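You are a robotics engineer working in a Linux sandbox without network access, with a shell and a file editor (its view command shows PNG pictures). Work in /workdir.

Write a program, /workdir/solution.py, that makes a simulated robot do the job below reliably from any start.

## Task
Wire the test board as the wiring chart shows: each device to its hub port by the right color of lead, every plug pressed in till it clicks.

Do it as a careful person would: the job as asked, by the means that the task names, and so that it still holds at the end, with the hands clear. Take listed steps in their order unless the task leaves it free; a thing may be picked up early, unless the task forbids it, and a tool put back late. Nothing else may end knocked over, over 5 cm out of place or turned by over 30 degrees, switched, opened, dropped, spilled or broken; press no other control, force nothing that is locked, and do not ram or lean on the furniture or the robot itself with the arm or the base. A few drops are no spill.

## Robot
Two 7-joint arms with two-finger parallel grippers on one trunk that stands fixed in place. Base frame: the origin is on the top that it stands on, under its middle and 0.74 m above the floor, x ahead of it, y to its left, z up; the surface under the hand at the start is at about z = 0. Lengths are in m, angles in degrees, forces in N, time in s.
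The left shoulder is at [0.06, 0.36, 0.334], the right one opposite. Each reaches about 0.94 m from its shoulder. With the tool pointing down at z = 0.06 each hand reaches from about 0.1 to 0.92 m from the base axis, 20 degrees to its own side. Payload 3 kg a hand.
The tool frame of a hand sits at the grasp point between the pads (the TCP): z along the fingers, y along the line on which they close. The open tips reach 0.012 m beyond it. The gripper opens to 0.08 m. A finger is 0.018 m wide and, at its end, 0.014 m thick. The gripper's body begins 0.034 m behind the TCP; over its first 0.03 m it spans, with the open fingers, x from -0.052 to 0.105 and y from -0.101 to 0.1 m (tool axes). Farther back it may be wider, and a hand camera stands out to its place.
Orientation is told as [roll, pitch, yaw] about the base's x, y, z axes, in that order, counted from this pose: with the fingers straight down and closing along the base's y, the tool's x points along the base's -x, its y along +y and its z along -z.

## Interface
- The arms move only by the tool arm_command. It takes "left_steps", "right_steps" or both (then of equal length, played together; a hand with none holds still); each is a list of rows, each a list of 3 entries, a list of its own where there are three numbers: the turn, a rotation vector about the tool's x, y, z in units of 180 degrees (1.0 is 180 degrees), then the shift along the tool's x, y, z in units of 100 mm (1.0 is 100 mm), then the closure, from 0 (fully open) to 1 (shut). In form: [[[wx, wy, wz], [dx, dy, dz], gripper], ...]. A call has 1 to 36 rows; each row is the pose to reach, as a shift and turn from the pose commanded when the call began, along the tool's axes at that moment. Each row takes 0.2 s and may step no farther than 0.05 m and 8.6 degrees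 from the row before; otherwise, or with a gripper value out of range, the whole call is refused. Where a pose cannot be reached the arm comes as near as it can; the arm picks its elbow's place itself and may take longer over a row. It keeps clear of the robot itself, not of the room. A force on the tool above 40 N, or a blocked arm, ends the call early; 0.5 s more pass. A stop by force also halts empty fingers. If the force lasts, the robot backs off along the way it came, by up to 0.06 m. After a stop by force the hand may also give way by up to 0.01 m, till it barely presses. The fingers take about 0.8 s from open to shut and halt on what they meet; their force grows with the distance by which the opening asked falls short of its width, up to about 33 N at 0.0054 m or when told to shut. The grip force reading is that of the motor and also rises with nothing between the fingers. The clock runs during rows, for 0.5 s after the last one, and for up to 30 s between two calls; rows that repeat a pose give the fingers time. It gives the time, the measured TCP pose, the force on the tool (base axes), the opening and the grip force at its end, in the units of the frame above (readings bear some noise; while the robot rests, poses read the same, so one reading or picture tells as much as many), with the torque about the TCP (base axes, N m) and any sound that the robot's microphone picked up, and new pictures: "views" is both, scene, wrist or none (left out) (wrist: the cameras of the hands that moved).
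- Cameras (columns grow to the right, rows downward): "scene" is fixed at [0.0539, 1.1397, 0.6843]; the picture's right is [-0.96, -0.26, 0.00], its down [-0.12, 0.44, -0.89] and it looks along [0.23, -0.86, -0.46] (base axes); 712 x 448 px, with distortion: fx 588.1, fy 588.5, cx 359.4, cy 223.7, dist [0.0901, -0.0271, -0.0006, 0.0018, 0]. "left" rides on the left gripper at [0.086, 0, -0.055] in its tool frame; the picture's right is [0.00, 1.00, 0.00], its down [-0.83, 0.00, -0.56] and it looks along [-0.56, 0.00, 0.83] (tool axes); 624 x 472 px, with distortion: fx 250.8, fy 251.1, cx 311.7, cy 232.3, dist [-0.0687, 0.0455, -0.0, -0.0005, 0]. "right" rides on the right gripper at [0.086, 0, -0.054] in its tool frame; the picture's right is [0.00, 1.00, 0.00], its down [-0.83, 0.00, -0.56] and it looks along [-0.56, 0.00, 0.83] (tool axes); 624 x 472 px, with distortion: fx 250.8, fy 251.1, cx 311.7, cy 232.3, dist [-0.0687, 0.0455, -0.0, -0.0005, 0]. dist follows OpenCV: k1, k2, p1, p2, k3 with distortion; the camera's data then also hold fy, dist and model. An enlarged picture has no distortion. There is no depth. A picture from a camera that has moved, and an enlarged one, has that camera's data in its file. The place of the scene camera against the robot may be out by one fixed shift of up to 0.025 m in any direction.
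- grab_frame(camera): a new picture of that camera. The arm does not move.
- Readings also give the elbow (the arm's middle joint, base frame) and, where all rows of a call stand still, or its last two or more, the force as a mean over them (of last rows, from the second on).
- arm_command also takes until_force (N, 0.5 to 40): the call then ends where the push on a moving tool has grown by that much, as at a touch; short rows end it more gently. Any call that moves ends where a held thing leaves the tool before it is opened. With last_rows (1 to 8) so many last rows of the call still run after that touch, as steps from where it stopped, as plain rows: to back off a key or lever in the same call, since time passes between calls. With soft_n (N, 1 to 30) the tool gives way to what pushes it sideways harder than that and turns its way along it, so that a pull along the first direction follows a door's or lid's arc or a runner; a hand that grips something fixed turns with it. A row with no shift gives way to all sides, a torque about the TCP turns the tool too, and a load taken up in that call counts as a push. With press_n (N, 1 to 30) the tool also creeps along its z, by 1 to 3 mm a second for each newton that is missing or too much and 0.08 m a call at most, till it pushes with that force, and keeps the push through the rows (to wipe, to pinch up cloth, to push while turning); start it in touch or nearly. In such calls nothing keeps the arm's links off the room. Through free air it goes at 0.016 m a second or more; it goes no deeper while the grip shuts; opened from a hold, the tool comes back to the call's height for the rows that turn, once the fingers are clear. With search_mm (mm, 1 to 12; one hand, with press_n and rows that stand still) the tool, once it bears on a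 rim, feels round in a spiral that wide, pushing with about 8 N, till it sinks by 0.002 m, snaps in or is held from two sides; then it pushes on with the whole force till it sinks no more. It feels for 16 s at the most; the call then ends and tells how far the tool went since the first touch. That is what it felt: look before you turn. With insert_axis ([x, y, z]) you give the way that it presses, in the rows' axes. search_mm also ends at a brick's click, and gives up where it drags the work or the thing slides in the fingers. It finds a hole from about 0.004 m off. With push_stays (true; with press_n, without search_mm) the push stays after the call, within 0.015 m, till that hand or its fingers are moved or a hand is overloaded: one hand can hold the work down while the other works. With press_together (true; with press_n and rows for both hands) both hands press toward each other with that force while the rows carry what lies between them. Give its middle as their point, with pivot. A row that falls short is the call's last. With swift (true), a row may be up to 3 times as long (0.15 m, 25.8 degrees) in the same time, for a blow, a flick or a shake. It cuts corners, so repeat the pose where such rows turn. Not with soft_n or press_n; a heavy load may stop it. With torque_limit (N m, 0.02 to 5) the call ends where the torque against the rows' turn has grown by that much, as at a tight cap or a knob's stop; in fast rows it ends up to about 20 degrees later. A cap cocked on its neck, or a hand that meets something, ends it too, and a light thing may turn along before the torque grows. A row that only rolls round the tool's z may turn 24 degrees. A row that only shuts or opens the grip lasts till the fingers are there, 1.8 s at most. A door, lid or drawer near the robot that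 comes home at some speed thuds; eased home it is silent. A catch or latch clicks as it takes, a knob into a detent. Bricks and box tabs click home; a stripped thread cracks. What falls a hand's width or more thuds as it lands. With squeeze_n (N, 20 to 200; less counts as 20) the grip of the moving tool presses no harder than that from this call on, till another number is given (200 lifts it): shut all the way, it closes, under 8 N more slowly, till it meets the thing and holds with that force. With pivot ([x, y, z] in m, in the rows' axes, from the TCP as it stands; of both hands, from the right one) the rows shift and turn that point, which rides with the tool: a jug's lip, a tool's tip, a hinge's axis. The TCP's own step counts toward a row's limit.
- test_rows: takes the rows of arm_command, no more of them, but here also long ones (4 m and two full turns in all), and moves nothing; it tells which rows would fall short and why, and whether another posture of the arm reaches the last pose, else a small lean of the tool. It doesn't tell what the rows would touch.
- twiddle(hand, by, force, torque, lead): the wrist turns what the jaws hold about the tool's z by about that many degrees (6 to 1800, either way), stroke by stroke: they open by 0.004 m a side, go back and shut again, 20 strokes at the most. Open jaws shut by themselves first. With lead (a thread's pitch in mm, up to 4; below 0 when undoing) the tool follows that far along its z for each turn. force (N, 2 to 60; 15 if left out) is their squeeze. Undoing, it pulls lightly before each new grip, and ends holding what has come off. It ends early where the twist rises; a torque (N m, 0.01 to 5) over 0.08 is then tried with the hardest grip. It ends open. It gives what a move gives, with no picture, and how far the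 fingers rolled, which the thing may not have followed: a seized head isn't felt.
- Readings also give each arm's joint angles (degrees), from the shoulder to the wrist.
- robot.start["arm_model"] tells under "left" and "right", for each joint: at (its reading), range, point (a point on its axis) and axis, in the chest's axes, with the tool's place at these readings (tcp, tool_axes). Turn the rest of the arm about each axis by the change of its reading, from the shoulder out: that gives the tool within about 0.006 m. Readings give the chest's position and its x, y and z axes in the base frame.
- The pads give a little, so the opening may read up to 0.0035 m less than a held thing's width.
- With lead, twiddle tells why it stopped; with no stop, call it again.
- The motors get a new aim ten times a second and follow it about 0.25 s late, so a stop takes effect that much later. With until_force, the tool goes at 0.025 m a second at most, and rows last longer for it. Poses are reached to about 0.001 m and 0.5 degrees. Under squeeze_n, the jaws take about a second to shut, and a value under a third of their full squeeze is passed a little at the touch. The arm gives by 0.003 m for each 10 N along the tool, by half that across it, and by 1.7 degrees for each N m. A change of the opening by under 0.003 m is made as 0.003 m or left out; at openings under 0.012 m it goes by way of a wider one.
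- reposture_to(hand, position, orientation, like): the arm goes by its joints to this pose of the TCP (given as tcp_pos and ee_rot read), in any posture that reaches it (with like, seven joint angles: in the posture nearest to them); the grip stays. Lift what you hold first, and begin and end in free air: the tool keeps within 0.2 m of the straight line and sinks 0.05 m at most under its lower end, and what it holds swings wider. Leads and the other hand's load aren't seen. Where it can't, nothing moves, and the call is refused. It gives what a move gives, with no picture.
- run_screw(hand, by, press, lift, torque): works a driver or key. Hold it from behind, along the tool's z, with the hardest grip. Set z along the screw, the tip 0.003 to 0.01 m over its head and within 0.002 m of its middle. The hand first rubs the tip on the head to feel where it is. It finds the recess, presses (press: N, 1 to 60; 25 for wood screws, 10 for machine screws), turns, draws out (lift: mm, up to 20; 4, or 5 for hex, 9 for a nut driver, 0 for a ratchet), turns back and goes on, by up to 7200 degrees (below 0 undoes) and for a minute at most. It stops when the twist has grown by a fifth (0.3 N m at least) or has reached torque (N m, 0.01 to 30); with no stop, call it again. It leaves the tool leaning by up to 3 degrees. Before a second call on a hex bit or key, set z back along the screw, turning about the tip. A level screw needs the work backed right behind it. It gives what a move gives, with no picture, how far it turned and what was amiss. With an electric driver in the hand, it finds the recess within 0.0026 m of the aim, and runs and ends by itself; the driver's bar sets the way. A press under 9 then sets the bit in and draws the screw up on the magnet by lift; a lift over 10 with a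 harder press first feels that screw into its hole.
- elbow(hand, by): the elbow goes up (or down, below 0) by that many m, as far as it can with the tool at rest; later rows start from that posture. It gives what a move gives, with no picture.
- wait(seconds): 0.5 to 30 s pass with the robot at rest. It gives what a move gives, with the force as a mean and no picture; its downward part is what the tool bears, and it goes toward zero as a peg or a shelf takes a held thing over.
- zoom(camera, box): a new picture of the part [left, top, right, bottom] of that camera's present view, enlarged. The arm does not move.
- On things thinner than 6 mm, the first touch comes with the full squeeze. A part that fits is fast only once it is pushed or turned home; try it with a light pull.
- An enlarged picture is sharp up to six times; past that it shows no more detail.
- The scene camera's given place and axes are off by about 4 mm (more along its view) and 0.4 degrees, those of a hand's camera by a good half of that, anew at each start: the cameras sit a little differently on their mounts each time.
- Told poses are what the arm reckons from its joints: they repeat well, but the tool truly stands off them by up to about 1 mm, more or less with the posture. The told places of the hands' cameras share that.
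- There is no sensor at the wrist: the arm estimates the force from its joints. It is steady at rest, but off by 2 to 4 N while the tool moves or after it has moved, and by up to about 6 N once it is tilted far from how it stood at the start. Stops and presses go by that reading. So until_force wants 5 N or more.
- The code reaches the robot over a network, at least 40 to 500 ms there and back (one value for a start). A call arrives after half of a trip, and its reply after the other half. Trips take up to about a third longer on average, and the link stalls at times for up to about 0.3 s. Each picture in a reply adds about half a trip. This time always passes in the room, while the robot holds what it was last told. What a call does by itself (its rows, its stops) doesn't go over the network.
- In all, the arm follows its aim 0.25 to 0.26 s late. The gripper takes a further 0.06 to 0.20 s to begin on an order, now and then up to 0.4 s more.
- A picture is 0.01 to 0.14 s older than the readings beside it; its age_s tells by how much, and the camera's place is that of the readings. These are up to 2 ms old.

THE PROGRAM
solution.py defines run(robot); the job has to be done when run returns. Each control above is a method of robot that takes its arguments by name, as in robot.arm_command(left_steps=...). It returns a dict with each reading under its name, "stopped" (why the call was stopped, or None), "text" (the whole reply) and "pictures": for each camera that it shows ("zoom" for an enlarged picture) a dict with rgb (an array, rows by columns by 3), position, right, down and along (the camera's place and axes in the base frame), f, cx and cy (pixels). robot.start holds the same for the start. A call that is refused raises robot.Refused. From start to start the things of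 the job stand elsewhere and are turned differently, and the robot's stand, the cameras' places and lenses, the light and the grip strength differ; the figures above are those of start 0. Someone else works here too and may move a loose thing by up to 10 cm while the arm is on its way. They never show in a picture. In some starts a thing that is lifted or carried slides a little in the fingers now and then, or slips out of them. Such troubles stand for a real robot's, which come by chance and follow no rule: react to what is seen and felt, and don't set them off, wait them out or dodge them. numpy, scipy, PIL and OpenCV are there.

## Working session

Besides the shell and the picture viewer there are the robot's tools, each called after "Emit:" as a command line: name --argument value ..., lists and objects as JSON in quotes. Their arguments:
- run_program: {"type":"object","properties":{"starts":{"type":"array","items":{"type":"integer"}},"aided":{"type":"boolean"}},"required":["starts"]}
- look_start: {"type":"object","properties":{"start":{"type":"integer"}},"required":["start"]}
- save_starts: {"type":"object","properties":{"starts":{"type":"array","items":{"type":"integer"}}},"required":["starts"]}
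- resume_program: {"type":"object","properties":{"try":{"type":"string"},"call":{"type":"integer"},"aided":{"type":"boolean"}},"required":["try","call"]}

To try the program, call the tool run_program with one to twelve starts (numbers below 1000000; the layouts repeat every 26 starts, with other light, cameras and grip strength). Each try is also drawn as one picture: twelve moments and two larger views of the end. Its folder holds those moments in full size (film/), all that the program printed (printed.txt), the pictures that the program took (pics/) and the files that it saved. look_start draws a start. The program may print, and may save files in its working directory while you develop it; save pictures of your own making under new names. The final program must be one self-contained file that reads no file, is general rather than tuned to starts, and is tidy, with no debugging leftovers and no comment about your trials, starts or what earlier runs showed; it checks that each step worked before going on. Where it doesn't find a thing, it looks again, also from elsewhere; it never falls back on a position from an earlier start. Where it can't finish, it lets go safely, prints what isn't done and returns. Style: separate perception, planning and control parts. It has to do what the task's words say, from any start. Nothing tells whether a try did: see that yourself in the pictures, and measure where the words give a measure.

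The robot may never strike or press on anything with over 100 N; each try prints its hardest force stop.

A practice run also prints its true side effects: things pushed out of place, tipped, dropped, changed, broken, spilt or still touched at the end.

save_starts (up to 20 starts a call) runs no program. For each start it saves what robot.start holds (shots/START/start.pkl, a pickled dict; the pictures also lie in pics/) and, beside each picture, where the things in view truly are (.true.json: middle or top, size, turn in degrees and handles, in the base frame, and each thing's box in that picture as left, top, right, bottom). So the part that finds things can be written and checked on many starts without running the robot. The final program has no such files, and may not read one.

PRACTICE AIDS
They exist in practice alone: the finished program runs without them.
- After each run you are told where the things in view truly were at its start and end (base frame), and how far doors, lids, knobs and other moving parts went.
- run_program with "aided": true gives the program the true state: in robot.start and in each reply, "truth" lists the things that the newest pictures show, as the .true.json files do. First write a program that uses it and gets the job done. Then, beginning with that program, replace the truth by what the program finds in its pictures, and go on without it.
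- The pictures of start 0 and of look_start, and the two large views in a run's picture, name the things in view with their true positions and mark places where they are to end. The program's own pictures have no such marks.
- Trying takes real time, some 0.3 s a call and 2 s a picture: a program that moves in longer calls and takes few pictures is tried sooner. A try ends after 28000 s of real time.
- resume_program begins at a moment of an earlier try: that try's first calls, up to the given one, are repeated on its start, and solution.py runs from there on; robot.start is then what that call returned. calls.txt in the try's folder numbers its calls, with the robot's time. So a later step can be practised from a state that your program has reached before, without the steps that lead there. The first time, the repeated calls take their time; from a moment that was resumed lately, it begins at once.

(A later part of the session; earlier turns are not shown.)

```bash
cd /workdir && ls && wc -l src/* dev/* && cat src/a_head.py src/b_things.py
```

```text
dev
pics
runs
shots
solution.py
src
start0
view
   95 src/a_head.py
  106 src/b_things.py
  438 src/c_perception.py
  185 src/d_planning.py
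  256 src/e_planner.py
  432 src/f_control.py
   53 dev/base.py
   10 dev/build.py
   23 dev/e1.py
   31 dev/e2.py
   30 dev/e3.py
   28 dev/e4.py
   13 dev/e5.py
   16 dev/e6.py
   16 dev/geo.py
   55 dev/hooks.py
   53 dev/kin0.py
   18 dev/lay.py
    2 dev/main_full.py
    5 dev/main_survey.py
   11 dev/main_x.py
   19 dev/mont.py
 1895 total
"""Wire the test board as its wiring chart shows.

The plugs lie flat and the sockets face up.  So one hand picks a plug up by its nut, the
other takes it over from behind, stands it upright and presses it in till it snaps.
Lengths are in m, angles in degrees, all in the base frame unless said otherwise.
"""
from dataclasses import dataclass
from itertools import product

import cv2
import numpy as np
from scipy.optimize import least_squares, linear_sum_assignment
from scipy.spatial.transform import Rotation

HANDS = ("left", "right")
OTHER = {"left": "right", "right": "left"}
UP = np.array([0.0, 0.0, 1.0])
TOOL_DOWN = np.diag([-1.0, 1.0, -1.0])


class Trouble(Exception):
    """A step did not work out."""


def unit(v):
    v = np.asarray(v, float)
    return v / np.maximum(np.linalg.norm(v, axis=-1, keepdims=True), 1e-12)


def flat(v):
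    return np.asarray(v, float) * [1, 1, 0]


def heading(degrees):
    return np.array([np.cos(np.radians(degrees)), np.sin(np.radians(degrees)), 0.0])


def angle_between(a, b):
    return np.degrees(np.arccos(np.clip(np.sum(unit(a) * unit(b), axis=-1), -1, 1)))


def turn(axis, degrees):
    return Rotation.from_rotvec(unit(axis) * np.radians(degrees)).as_matrix()


def pose_of(rotation, position):
    pose = np.eye(4)
    pose[:3, :3], pose[:3, 3] = rotation, position
    return pose


def axes_from(z, x):
    """The rotation with this z axis whose x axis is as near to x as it can be."""
    z = unit(z)
    x = unit(np.asarray(x, float) - np.dot(x, z) * z)
    return np.column_stack([x, np.cross(z, x), z])


def place(pose, points):
    return np.asarray(points, float) @ pose[:3, :3].T + pose[:3, 3]


def unplace(pose, points):
    return (np.asarray(points, float) - pose[:3, 3]) @ pose[:3, :3]


def shifted(pose, shift):
    return pose_of(pose[:3, :3], pose[:3, 3] + shift)


def backed_off(pose, distance):
    return shifted(pose, -distance * pose[:3, 2])


def pose_step(a, b):
    """Rotation vector (rad) and shift that lead from pose a to pose b, in a's axes."""
    return Rotation.from_matrix(a[:3, :3].T @ b[:3, :3]).as_rotvec(), unplace(a, b[:3, 3])


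def pose_between(a, b, share):
    spin, shift = pose_step(a, b)
    return a @ pose_of(Rotation.from_rotvec(spin * share).as_matrix(), shift * share)


def box_grid(low, high, spacing):
    """Points that fill a box, its faces included."""
    ticks = [np.linspace(a, b, int(np.ceil((b - a) / spacing - 1e-6)) + 1) for a, b in zip(low, high)]
    return np.stack(np.meshgrid(*ticks, indexing="ij"), -1).reshape(-1, 3)


def balls(centres, radius):
    centres = np.reshape(centres, (-1, 3))
    return np.column_stack([centres, np.broadcast_to(radius, len(centres))])


# ======================================================================================
# The things of the job
# ======================================================================================

LEAD_HUES = {"red": 2, "yellow": 49, "green": 136, "blue": 221, "purple": 268}
HUB_HUE, SENSOR_HUE = 30, 180
CABLE_RADIUS = 0.002
CABLE_LENGTH = 0.29

# A plug from its tip backward: (from, to, radius there, radius here, coloured).
PLUG_PARTS = (
    (0.0020, 0.0105, 0.0043, 0.0043, False),
    (0.0105, 0.0200, 0.0070, 0.0070, False),
    (0.0200, 0.0395, 0.0074, 0.0074, True),
    (0.0395, 0.0430, 0.0074, 0.0047, True),
    (0.0430, 0.0530, 0.0047, 0.0030, True),
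    (0.0530, 0.0620, CABLE_RADIUS, CABLE_RADIUS, True),
)
PIN_LENGTH, BODY_MIDDLE, PLUG_LENGTH, PLUG_RADIUS = 0.0105, 0.031, 0.053, 0.0075


@dataclass
class Plug:
    tip: np.ndarray
    axis: np.ndarray  # from the cable toward the tip
    match: float = 0.0  # how well the pictures agree with this pose, 0 to 1

    def at(self, behind_tip):
        return self.tip - np.multiply.outer(behind_tip, self.axis)

    @property
    def middle(self):
        return self.at(BODY_MIDDLE)

    def placed(self, pose):
        return Plug(place(pose, self.tip), pose[:3, :3] @ self.axis, self.match)

    def seen_from(self, pose):
        return self.placed(np.linalg.inv(pose))

    def outline(self):
        corners = box_grid([-0.008, -0.008, -PLUG_LENGTH], [0.008, 0.008, 0.0], 1)
        return place(pose_of(axes_from(self.axis, np.roll(self.axis, 1) * [1, -1, 1] + 0.1), self.tip), corners)

    def balls(self):
        return balls(self.at(np.array([0.005, 0.016, 0.026, 0.036, 0.048])), [0.005, 0.008, 0.008, 0.008, 0.005])


class Board:
    """Its frame lies on the hub's face amid the ports: x toward the devices, y toward port 1."""

    FACE_HEIGHT = 0.034
    HUB_SIZE = (0.046, 0.206)
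    PORTS = np.array([[0.0, 0.032 * (2.5 - i), 0.0] for i in range(6)])
    SOCKETS = np.array([[0.072, 0.08 * (2 - i), 0.0] for i in range(5)])
    RING_RADII = (0.0095, 0.0065)
    PLATE = ((-0.041, -0.206, -0.034), (0.15, 0.206, -0.028))
    HUB = ((-0.032, -0.103, -0.028), (0.015, 0.103, 0.0))
    DEVICES = tuple(((0.041, y - 0.028, -0.028), (0.142, y + 0.028, 0.0)) for y in SOCKETS[:, 1])
    KNOBS = tuple(((0.118 - r, y - r, 0.0), (0.118 + r, y + r, h)) for y, r, h in
                  zip(SOCKETS[:, 1], (0.019, 0.018, 0.011, 0.014, 0.018), (0.022, 0.038, 0.022, 0.030, 0.014)))

    def __init__(self, origin, yaw):
        self.yaw = yaw
        self.pose = pose_of(turn(UP, yaw), origin)
        self.holes = place(self.pose, np.vstack([self.PORTS, self.SOCKETS]))
        self.middle = place(self.pose, [0.04, 0.0, 0.0])

    def port_hole(self, port):
        return port

    def device_hole(self, device):
        return len(self.PORTS) + device

    def outlines(self, boxes):
        return [place(self.pose, list(product(*zip(low, high)))) for low, high in boxes]


class Chart:
    """Its frame lies on the table under its middle: x away from the reader, y to the left."""

    HALF_WIDTH, HALF_DEPTH, HEIGHT, LEAN = 0.21, 0.098, 0.265, 0.58
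    BAR = ((-0.1425, 0.084), (0.1425, 0.122))
    PORT_DOTS = tuple((0.046 * (2.5 - i), 0.1127) for i in range(6))
    DEVICE_DOTS = tuple((0.0757 * (2 - i), 0.1973) for i in range(5))

    def __init__(self, x, y, yaw):
        self.pose = pose_of(turn(UP, yaw), [x, y, 0.0])

    def on_face(self, points):
        y, z = np.reshape(points, (-1, 2)).T
        return place(self.pose, np.column_stack([self.LEAN * z - 0.0985, y, z]))

    def outline(self):
        foot = place(self.pose, [[self.HALF_DEPTH, side * self.HALF_WIDTH, 0.0] for side in (-1, 1)])
        face = self.on_face(list(product((-self.HALF_WIDTH, self.HALF_WIDTH), (0.0, self.HEIGHT))))
        return np.vstack([face, foot])


@dataclass
class Wire:
    colour: str
    device: int
    port: int
```

```bash
cd /workdir && cat src/c_perception.py
```

```text
# ======================================================================================
# Perception
# ======================================================================================

class Picture:
    """A camera picture with its geometry.

    `mount` corrects the camera's told pose; `blockers` are balls that may block its view.
    """

    def __init__(self, data, gains=(1.0, 1.0, 1.0), mount=np.eye(4), blockers=np.zeros((0, 4))):
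        self.blockers = blockers
        self.rgb = data["rgb"].astype(np.float32) * np.float32(gains)
        told = Rotation.from_matrix(np.column_stack([data["right"], data["down"], data["along"]]))
        self.told_pose = pose_of(told.as_matrix(), data["position"])
        self.pose = self.told_pose @ mount
        self.focal = np.array([data["f"], data.get("fy", data["f"])])
        self.centre = np.array([data["cx"], data["cy"]])
        self.distortion = np.array(data.get("dist", np.zeros(5)), float)
        self.size = np.array(self.rgb.shape[1::-1])

    @property
    def position(self):
        return self.pose[:3, 3]

    def project(self, points, pose=None):
        local = unplace(self.pose if pose is None else pose, points)
        x, y = np.moveaxis(np.clip(local[..., :2] / np.maximum(local[..., 2:], 1e-3), -3, 3), -1, 0)
        k1, k2, p1, p2, k3 = self.distortion
        r2 = x * x + y * y
        radial = 1 + r2 * (k1 + r2 * (k2 + r2 * k3))
        return np.stack([x * radial + 2 * p1 * x * y + p2 * (r2 + 2 * x * x),
                         y * radial + 2 * p2 * x * y + p1 * (r2 + 2 * y * y)], -1) * self.focal + self.centre

    def shows(self, points, border=0):
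        pixels = self.project(points)
        return np.all((pixels >= border) & (pixels <= self.size - 1 - border), axis=-1)

    def sees(self, points, border=15):
        """Whether points are in the picture, with nothing of the robot in front of them."""
        sight, centres = np.reshape(points, (-1, 3)) - self.position, self.blockers[:, :3] - self.position
        shares = np.clip(sight @ centres.T / np.sum(sight * sight, axis=1, keepdims=True), 0, 1)
        misses = np.linalg.norm(shares[..., None] * sight[:, None] - centres, axis=-1)
        return self.shows(points, border) & np.all(misses > self.blockers[:, 3], axis=1)

    def rays(self, pixels):
        matrix = np.array([[self.focal[0], 0, self.centre[0]], [0, self.focal[1], self.centre[1]], [0, 0, 1]])
        ideal = cv2.undistortPoints(np.reshape(pixels, (-1, 1, 2)).astype(float), matrix, self.distortion)
        return unit(np.column_stack([ideal[:, 0], np.ones(len(ideal))])) @ self.pose[:3, :3].T

    def on_level(self, pixels, height):
        rays = self.rays(pixels)
        return self.position + rays * ((height - self.position[2]) / np.minimum(rays[:, 2:], -1e-3))

    def sample(self, image, points):
        """What a per-pixel image holds at a two-dimensional array of points in space."""
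        pixels = self.project(points).astype(np.float32)
        return cv2.remap(image, pixels, None, cv2.INTER_LINEAR, borderValue=0)

    def without(self, image, outlines, margin=2):
        """The image with the convex bodies around these point sets blanked out."""
        image = image.copy()
        for points in outlines:
            shares = np.linspace(0, 1, 5)[:, None, None, None]
            edges = (shares * points[:, None] + (1 - shares) * points[None]).reshape(-1, 3)
            hull = cv2.convexHull(np.round(self.project(edges)).astype(np.int32))
            cv2.fillConvexPoly(image, hull, 0)
            cv2.polylines(image, [hull], True, 0, 2 * margin + 1)
        return image

    def tint(self, hue, tolerance=20):
        """How strongly each pixel has this hue: its chroma, or 0 for another hue or for grey."""
        found, saturation, value = cv2.split(cv2.cvtColor(self.rgb, cv2.COLOR_RGB2HSV))
        off = np.abs((found - hue + 180) % 360 - 180)
        gate = np.clip((tolerance - off) / 5, 0, 1) * np.clip((saturation - 0.12) / 0.1, 0, 1)
        return (saturation * value * gate).astype(np.float32)

    def lead_tint(self, colour):
        return self.tint(LEAD_HUES[colour], 14 if colour in ("red", "yellow") else 23)


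def level_grid(centre, half_size, step):
    """A level square of points; rows run along x and columns along y."""
    xs, ys = (np.arange(-round(half / step), round(half / step) + 1) * step for half in np.broadcast_to(half_size, 2))
    return np.stack(np.meshgrid(xs, ys, [0.0], indexing="ij"), -1)[:, :, 0] + centre


def blobs(mask, least_area):
    count, labels, stats, _ = cv2.connectedComponentsWithStats(mask.astype(np.uint8))
    return [labels == i for i in range(1, count) if stats[i, cv2.CC_STAT_AREA] >= least_area]


def opened(mask, width):
    disc = cv2.getStructuringElement(cv2.MORPH_ELLIPSE, (width, width))
    return cv2.morphologyEx(mask.astype(np.uint8), cv2.MORPH_OPEN, disc)


def white_balance(picture):
    """Channel gains that make the bench top grey and give it a brightness of 80."""
    grid = level_grid([0.3, 0.0, 0.0], (0.2, 0.5), 0.01)
    colours = picture.sample(picture.rgb, grid)[picture.shows(grid, 2)]
    return 80 / np.maximum(np.median(colours, axis=0), 1)


def orange_bars(picture, height):
    """Long orange things, taken to lie at this height: middle, direction, length and width."""
    bars = []
    mask = cv2.morphologyEx(np.uint8(picture.tint(HUB_HUE, 12) > 70), cv2.MORPH_CLOSE, np.ones((5, 5)))
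    for blob in blobs(opened(mask, 3), 150):
        outline = max(cv2.findContours(blob.astype(np.uint8), cv2.RETR_EXTERNAL, cv2.CHAIN_APPROX_NONE)[0], key=len)
        points = picture.on_level(outline, height)
        middle, (length, width), direction = cv2.minAreaRect(np.float32(points[:, :2] * 1000))
        if length < width:
            length, width, direction = width, length, direction + 90
        bars.append((np.append(np.array(middle) / 1000, height), direction, length / 1000, width / 1000))
    return bars


def find_board(picture):
    """The board's rough pose, from the orange hub and the teal sensor beside it."""
    teal = picture.tint(SENSOR_HUE, 18)
    for middle, direction, length, width in orange_bars(picture, Board.FACE_HEIGHT):
        if abs(length - Board.HUB_SIZE[1]) > 0.03 or abs(width - Board.HUB_SIZE[0]) > 0.025:
            continue
        for yaw in (direction - 90, direction + 90):
            board = Board(middle + 0.0085 * heading(yaw), (yaw + 180) % 360 - 180)
            face = place(board.pose, level_grid([0.09, 0.0, 0.0], (0.03, 0.02), 0.004))
            if np.mean(picture.sample(teal, face) > 25) > 0.4:
                return board
    return None


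def ring_response(picture, centre, reach, step):
    """How much like a socket's metal ring the picture looks, on a grid around centre."""
    rim = Board.RING_RADII[0] + 0.003
    radius = np.linalg.norm(level_grid(np.zeros(3), rim, step), axis=-1)
    grid = level_grid(centre, reach + rim, step)
    patch = picture.sample(picture.rgb, grid)
    response = 0
    for ring in Board.RING_RADII:
        offset = (radius - ring) / 0.0006
        kernel = offset * np.exp(-offset ** 2 / 2) / np.maximum(radius, step)
        kernel = np.where(kernel > 0, kernel / kernel[kernel > 0].sum(), -kernel / kernel[kernel < 0].sum())
        response = response + np.linalg.norm(cv2.filter2D(patch, -1, kernel.astype(np.float32)), axis=-1)
    cut = len(radius) // 2
    return response[cut:-cut, cut:-cut], grid[cut:-cut, cut:-cut]


def find_rings(picture, board, reach=0.014):
    """The pixels of the sockets that the picture shows clearly, by their number on the board."""
    step, found = 0.0004, {}
    for hole, centre in enumerate(board.holes):
        if not picture.shows(centre, 20):
            continue
        response, grid = ring_response(picture, centre, reach, step)
        row, column = np.unravel_index(np.argmax(response), response.shape)
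        if min(row, column) == 0 or max(row, column) == len(response) - 1 or response[row, column] < 60:
            continue
        point = grid[row, column].copy()
        for axis, (a, b, c) in enumerate((response[row - 1:row + 2, column], response[row, column - 1:column + 2])):
            point[axis] += step * (a - c) / (2 * (a - 2 * b + c) - 1e-9)
        found[hole] = picture.project(point)
    return found


def calibrate(sightings, board):
    """Fit the board's pose and one camera's mount to rings seen from several poses.

    Returns the board, the mount and the misses of the rings, in pixels.
    """
    def unpack(x):
        mount = pose_of(Rotation.from_rotvec(x[4:7]).as_matrix(), x[7:])
        return Board(x[:3], np.degrees(x[3])), mount

    def misses(x):
        fitted, mount = unpack(x)
        return np.vstack([picture.project(fitted.holes[list(rings)], picture.told_pose @ mount) - list(rings.values())
                          for picture, rings in sightings])

    def residuals(x):
        errors = misses(x).ravel() / 0.4
        expected = np.r_[(x[2] - Board.FACE_HEIGHT) / 0.0005, x[4:7] / 0.004, x[7:] / 0.002]
        return np.r_[errors / (1 + (errors / 2) ** 2) ** 0.375, expected]

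    start = np.r_[board.pose[:3, 3], np.radians(board.yaw), np.zeros(6)]
    x = least_squares(residuals, start, x_scale=0.001).x
    return (*unpack(x), np.linalg.norm(misses(x), axis=1))


def find_chart(picture):
    """The chart's pose, from the hub that is drawn on it."""
    (y0, z0), (y1, z1) = Chart.BAR
    orange = cv2.GaussianBlur(np.clip(picture.tint(HUB_HUE, 12) / 80, 0, 1), (0, 0), 1.0)
    face = np.stack(np.meshgrid(np.arange(y0 - 0.02, y1 + 0.02, 0.003), np.arange(z0 - 0.012, z1 + 0.012, 0.002)), -1)
    inside = np.all((face > [y0, z0]) & (face < [y1, z1]), axis=-1)

    def mismatch(x):
        return (picture.sample(orange, Chart(*x).on_face(face).reshape(*inside.shape, 3)) - inside).ravel()

    for middle, direction, length, _ in orange_bars(picture, (z0 + z1) / 2):
        if abs(length - (y1 - y0)) > 0.04:
            continue
        yaw = direction + 90 if heading(direction + 90) @ (middle - picture.position) > 0 else direction - 90
        x = np.append((middle - Chart(0, 0, yaw).on_face([0, (z0 + z1) / 2])[0])[:2], yaw)
        for _ in range(8):
            steps = np.diag([0.001, 0.001, 0.3])
            slopes = np.column_stack([(mismatch(x + step) - mismatch(x - step)) / 2 for step in steps])
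            x = x - steps @ np.clip(np.linalg.lstsq(slopes, mismatch(x), rcond=None)[0], -4, 4)
        if np.mean(mismatch(x) ** 2) < 0.2:
            return Chart(*x)
    return None


def read_chart(picture, chart):
    """The wires that the chart asks for: each colour has one dot on a device and one on a port."""
    spot = np.array(list(product((-0.002, 0.0, 0.002), repeat=2)))
    tints = [picture.lead_tint(colour) for colour in LEAD_HUES]
    places = []
    for dots in (Chart.DEVICE_DOTS, Chart.PORT_DOTS):
        points = np.array([chart.on_face(spot + dot) for dot in dots])
        strength = np.array([np.minimum(picture.sample(tint, points), 50).mean(axis=1) for tint in tints])
        colours, chosen = linear_sum_assignment(-strength)
        if strength[colours, chosen].min() < 20:
            return None
        places.append(chosen)
    return [Wire(colour, int(device), int(port)) for colour, device, port in zip(LEAD_HUES, *places)]


def find_bins(picture, hidden):
    """Points on the rims of the parts bins: red things that are far bigger than a plug."""
    grid = level_grid([0.4, 0.0, 0.06], (0.4, 0.7), 0.002)
    red = picture.sample(picture.without(picture.lead_tint("red"), hidden), grid) > 40
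    rims = np.vstack([np.zeros((0, 3))] + [grid[blob] for blob in blobs(opened(red, 5), 300)])
    return np.unique(np.round(rims / 0.02), axis=0) * 0.02


def plug_template(yaw, step):
    """A plug seen from above, for matching: coloured body and boot, none of it on nut and pin."""
    grid = level_grid(np.zeros(3), 0.034, step)
    behind, aside = BODY_MIDDLE - grid @ heading(yaw), np.abs(grid @ heading(yaw + 90))
    radius = np.interp(behind, [0.0195, 0.02, 0.0395, 0.043, 0.053, 0.062, 0.0625],
                       [-1, 0.007, 0.007, 0.0045, 0.003, 0.0015, -1])
    body = aside < radius
    around = (aside > np.maximum(radius, -0.003) + 0.002) & (aside < 0.014) & (behind > 0.008) & (behind < 0.056)
    return ((body * 1.0 - around * 0.7) / body.sum()).astype(np.float32)


def spot_plugs(picture, tint, centre, half_size, height=PLUG_RADIUS):
    """Plug-shaped patches in a tint image, taken to lie level at this height; the best first."""
    step, reach = 0.001, 50
    grid = level_grid([centre[0], centre[1], height], np.add(half_size, reach * step), step)
    top = np.clip(picture.sample(tint, grid) / 45 - 0.3, 0, 1)
    yaws = np.arange(0, 360, 15)
    templates = [plug_template(yaw, step) for yaw in yaws]
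    found = []
    for blob in blobs(opened(top > 0.6, 9), 60):
        cells = np.argwhere(blob)
        if len(cells) > 2500:
            continue
        window = tuple(slice(max(low - reach, 0), high + reach) for low, high in zip(cells.min(0), cells.max(0)))
        scores = np.array([cv2.filter2D(top[window], -1, template) for template in templates]) * blob[window]
        while scores.max() > 0.45:
            k, row, column = np.unravel_index(np.argmax(scores), scores.shape)
            middle = grid[window][row, column]
            found.append(Plug(middle + BODY_MIDDLE * heading(yaws[k]), heading(yaws[k]), float(scores.max())))
            scores[:, np.linalg.norm(grid[window] - middle, axis=-1) < 0.014] = 0
    return sorted(found, key=lambda plug: -plug.match)


def plug_outlines(picture, plug):
    """The outline of each part of a plug in the picture, the farthest part first."""
    side = axes_from(plug.axis, picture.position - plug.middle + 1e-6)
    angles = np.linspace(0, 2 * np.pi, 16, endpoint=False)
    circle = np.column_stack([np.cos(angles), np.sin(angles)]) @ side[:, :2].T * 1.01
    camera = (plug.tip - picture.position) @ plug.axis
    outlines = []
    for front, back, front_radius, back_radius, coloured in sorted(
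            PLUG_PARTS, key=lambda part: -max(part[0] - camera, camera - part[1])):
        pixels = picture.project(np.vstack([plug.at(front) + front_radius * circle, plug.at(back) + back_radius * circle]))
        outlines.append((pixels[cv2.convexHull(np.float32(pixels), returnPoints=False)[:, 0]], coloured))
    return outlines


def depth_inside(outline, pixels):
    """How far pixels lie inside a convex outline; negative outside."""
    edges = np.roll(outline, -1, axis=0) - outline
    inward = unit(edges[:, ::-1] * [-1, 1])
    return np.min(pixels @ inward.T - np.sum(outline * inward, axis=1), axis=1)


def plug_cover(picture, plug, pixels, blur):
    """The share of each pixel that the plug's coloured part would fill."""
    inside = np.full(len(pixels), -np.inf)
    for outline, coloured in plug_outlines(picture, plug):
        depth = depth_inside(outline, pixels)
        inside = np.maximum(inside, depth) if coloured else np.minimum(inside, -depth)
    return 0.5 + 0.5 * np.tanh(0.8 * inside / blur)


def plug_evidence(picture, tint, plug, blur_width):
    """Pixels around a plug's expected place, how coloured they are, and the blur in pixels."""
    scale = picture.focal[0] / unplace(picture.pose, plug.middle)[2]
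    blur, margin = max(blur_width * scale, 0.7), (0.003 + 2 * blur_width) * scale
    ends = picture.project(plug.at(np.array([0.014, 0.050])))
    pad = PLUG_RADIUS * scale * 1.3 + margin
    low, high = np.maximum(ends.min(0) - pad, 0), np.minimum(ends.max(0) + pad, picture.size - 1)
    stride = max(int(0.0007 * scale), 1)
    pixels = np.mgrid[int(low[0]):int(high[0]):stride, int(low[1]):int(high[1]):stride].reshape(2, -1).T
    if len(pixels) < 50:
        return None
    ahead = Plug(plug.tip + 0.002 * plug.axis, plug.axis)
    near = np.max([depth_inside(outline, pixels) for outline, _ in plug_outlines(picture, ahead)], axis=0) > -margin
    cable = unit(ends[1] - ends[0])
    pixels = pixels[near & ((pixels - ends[1]) @ cable < margin + PLUG_RADIUS * scale * abs(
        unit(plug.middle - picture.position) @ plug.axis))]
    inside = plug_cover(picture, plug, pixels, blur) > 0.6
    if inside.sum() < 10:
        return None
    level = max(np.percentile(tint[pixels[inside, 1], pixels[inside, 0]], 60), 25)
    share = cv2.GaussianBlur(np.clip(tint / (0.7 * level), 0, 1), (0, 0), max(blur * blur - 0.5, 0.01) ** 0.5)
    return pixels, share[pixels[:, 1], pixels[:, 0]], blur


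def fit_plug(views, guess, side, spread, anchor=None):
    """Fit a plug's pose to (picture, tint) pairs.

    The pose is expected to differ from `anchor` (or the guess) by about `spread`: shifts along
    `side`, across it and along the plug, then tilts toward `side` and across it.
    """
    anchor = anchor or guess
    frame = axes_from(anchor.axis, side)
    sizes = np.array([0.001, 0.001, 0.001, 3.0, 3.0])
    spread = np.asarray(spread, float) / sizes

    def plug_at(x):
        axis = unit(frame @ np.append(np.radians(x[3:] * sizes[3:]), 1))
        return Plug(anchor.middle + frame @ (x[:3] * sizes[:3]) + BODY_MIDDLE * axis, axis)

    def errors(x, evidence):
        plug = plug_at(x)
        return [plug_cover(picture, plug, pixels, blur) - share for picture, (pixels, share, blur) in evidence]

    lean = guess.axis @ frame
    x = np.r_[(guess.middle - anchor.middle) @ frame, np.degrees(lean[:2] / max(lean[2], 0.3))] / sizes
    for blur_width, rounds in ((0.002, 4), (0.001, 3), (0.0005, 4)):
        evidence = [(picture, plug_evidence(picture, tint, plug_at(x), blur_width)) for picture, tint in views]
        if any(seen is None for _, seen in evidence):
            return Plug(guess.tip, guess.axis, 0.0)
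        for _ in range(rounds):
            now = errors(x, evidence)
            weights = np.concatenate([np.sqrt(3000 / len(e) / (1 + (e / 0.35) ** 2)) for e in now])
            now = np.concatenate(now)
            slopes = np.column_stack([(np.concatenate(errors(x + 0.1 * e, evidence)) - now) / 0.1 for e in np.eye(5)])
            system = np.vstack([slopes * weights[:, None], np.diag(1 / spread), 0.3 * np.eye(5)])
            target = np.r_[now * weights, x / spread, np.zeros(5)]
            x = x - np.clip(np.linalg.lstsq(system, target, rcond=None)[0], -3, 3)
    plug = plug_at(x)
    overlaps = []
    for picture, (pixels, share, blur) in evidence:
        cover = plug_cover(picture, plug, pixels, blur)
        overlaps.append(np.minimum(cover, share).sum() / np.maximum(cover, share).sum())
    plug.match = float(min(overlaps))
    return plug


def cable_points(picture, tint, centre, half_size, plugs):
    """Places on the table where a lead of this tint lies, apart from the given plugs."""
    tint = picture.without(tint, [plug.outline() for plug in plugs])
    grid = level_grid([centre[0], centre[1], CABLE_RADIUS], half_size, 0.001)
    points = grid[picture.sample(tint, grid) > 22]
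    return flat(np.unique(np.round(points / 0.004), axis=0) * 0.004) + CABLE_RADIUS * UP




def between_pads(plug, grip):
    """A plug in tool axes, once the closing fingers have centred it at `grip` behind its tip."""
    axis = unit(plug.axis * [1, 0, 1])
    return Plug(plug.at(grip) * [1, 0, 1] + grip * axis, axis)


def fit_held_plug(pictures, colour, expected, tool):
    """Fit a plug between the pads: it may have slid and turned in the plane between them."""
    views = [(picture, picture.lead_tint(colour)) for picture in pictures]
    side = np.cross(tool[:3, 1], expected.axis)
    best = expected
    for pitch, slide in product((0, -25, 25), (0.0, -0.008, 0.008)):
        moved = pose_of(turn(tool[:3, 1], pitch), tool[:3, 3] + slide * expected.axis) @ pose_of(np.eye(3), -tool[:3, 3])
        plug = fit_plug(views, expected.placed(moved), side, (0.002, 0.0003, 0.002, 6, 0.5), expected)
        best = plug if best is expected or plug.match > best.match + 0.02 else best
        if best.match > 0.8:
            break
    return best


def lead_image(bench, picture, colour):
    """The tint of a lead's colour, without the other things that have it too."""
    alike = {"red": (Board.KNOBS[0], Board.KNOBS[2]), "yellow": (Board.HUB, Board.DEVICES[0], Board.KNOBS[1], Board.KNOBS[3])}
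    hidden = bench.board.outlines(alike.get(colour, ())) + [bench.chart.outline()]
    hidden += [bench.seated_plug(hole).outline() for hole in bench.seated if bench.seated[hole] == colour]
    return picture.without(picture.lead_tint(colour), hidden)


def resting_plug(bench, picture, plug):
    """The same patch of the picture, taken as a plug that lies on whatever is under it."""
    for height in (Board.FACE_HEIGHT, Board.FACE_HEIGHT + Board.PLATE[1][2], 0.0):
        middle = picture.on_level(picture.project(plug.middle), height + PLUG_RADIUS)[0]
        if bench.height_under(middle) > height - 0.001:
            return Plug(middle + BODY_MIDDLE * plug.axis, plug.axis)


def note_leads(bench, picture, centre, half_size):
    """Bring what is known of the loose plugs and cables up to date, in a square around centre."""
    def out_of_sight(points):
        return ~picture.sees(points) | (np.abs(np.reshape(points, (-1, 3)) - centre)[:, :2].max(axis=1) > half_size)

    def is_new(plug, known):
        return all(np.linalg.norm(other.at(np.linspace(0, 0.07, 15)) - plug.middle, axis=1).min() > 0.011 for other in known)

    for colour in LEAD_HUES:
        count = 2 - list(bench.seated.values()).count(colour)
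        if count == 0:
            continue
        tint, plugs = lead_image(bench, picture, colour), []
        for spot in spot_plugs(picture, tint, centre, half_size):
            if len(plugs) < count and spot.match > 0.55 and bench.has_room_for(spot.middle) and is_new(spot, plugs):
                plug = fit_plug([(picture, tint)], resting_plug(bench, picture, spot), UP, (0.0002, 0.01, 0.01, 0.5, 20))
                if plug.match > 0.62 and picture.sees(plug.middle)[0] and is_new(plug, plugs):
                    plugs.append(plug)
        unseen = [plug for plug in bench.loose[colour] if out_of_sight(plug.middle)[0] and is_new(plug, plugs)]
        bench.loose[colour] = (plugs + unseen)[:count]
        cable = cable_points(picture, tint, centre, half_size, bench.loose[colour])
        bench.cables[colour] = np.vstack([cable[bench.has_room_for(cable)], bench.cables[colour][out_of_sight(bench.cables[colour])]])


def note_bins(bench, picture):
    rims = find_bins(picture, bench.board.outlines(Board.KNOBS) + [bench.chart.outline()])
    bench.bins = np.unique(np.vstack([bench.bins, rims]), axis=0)
```

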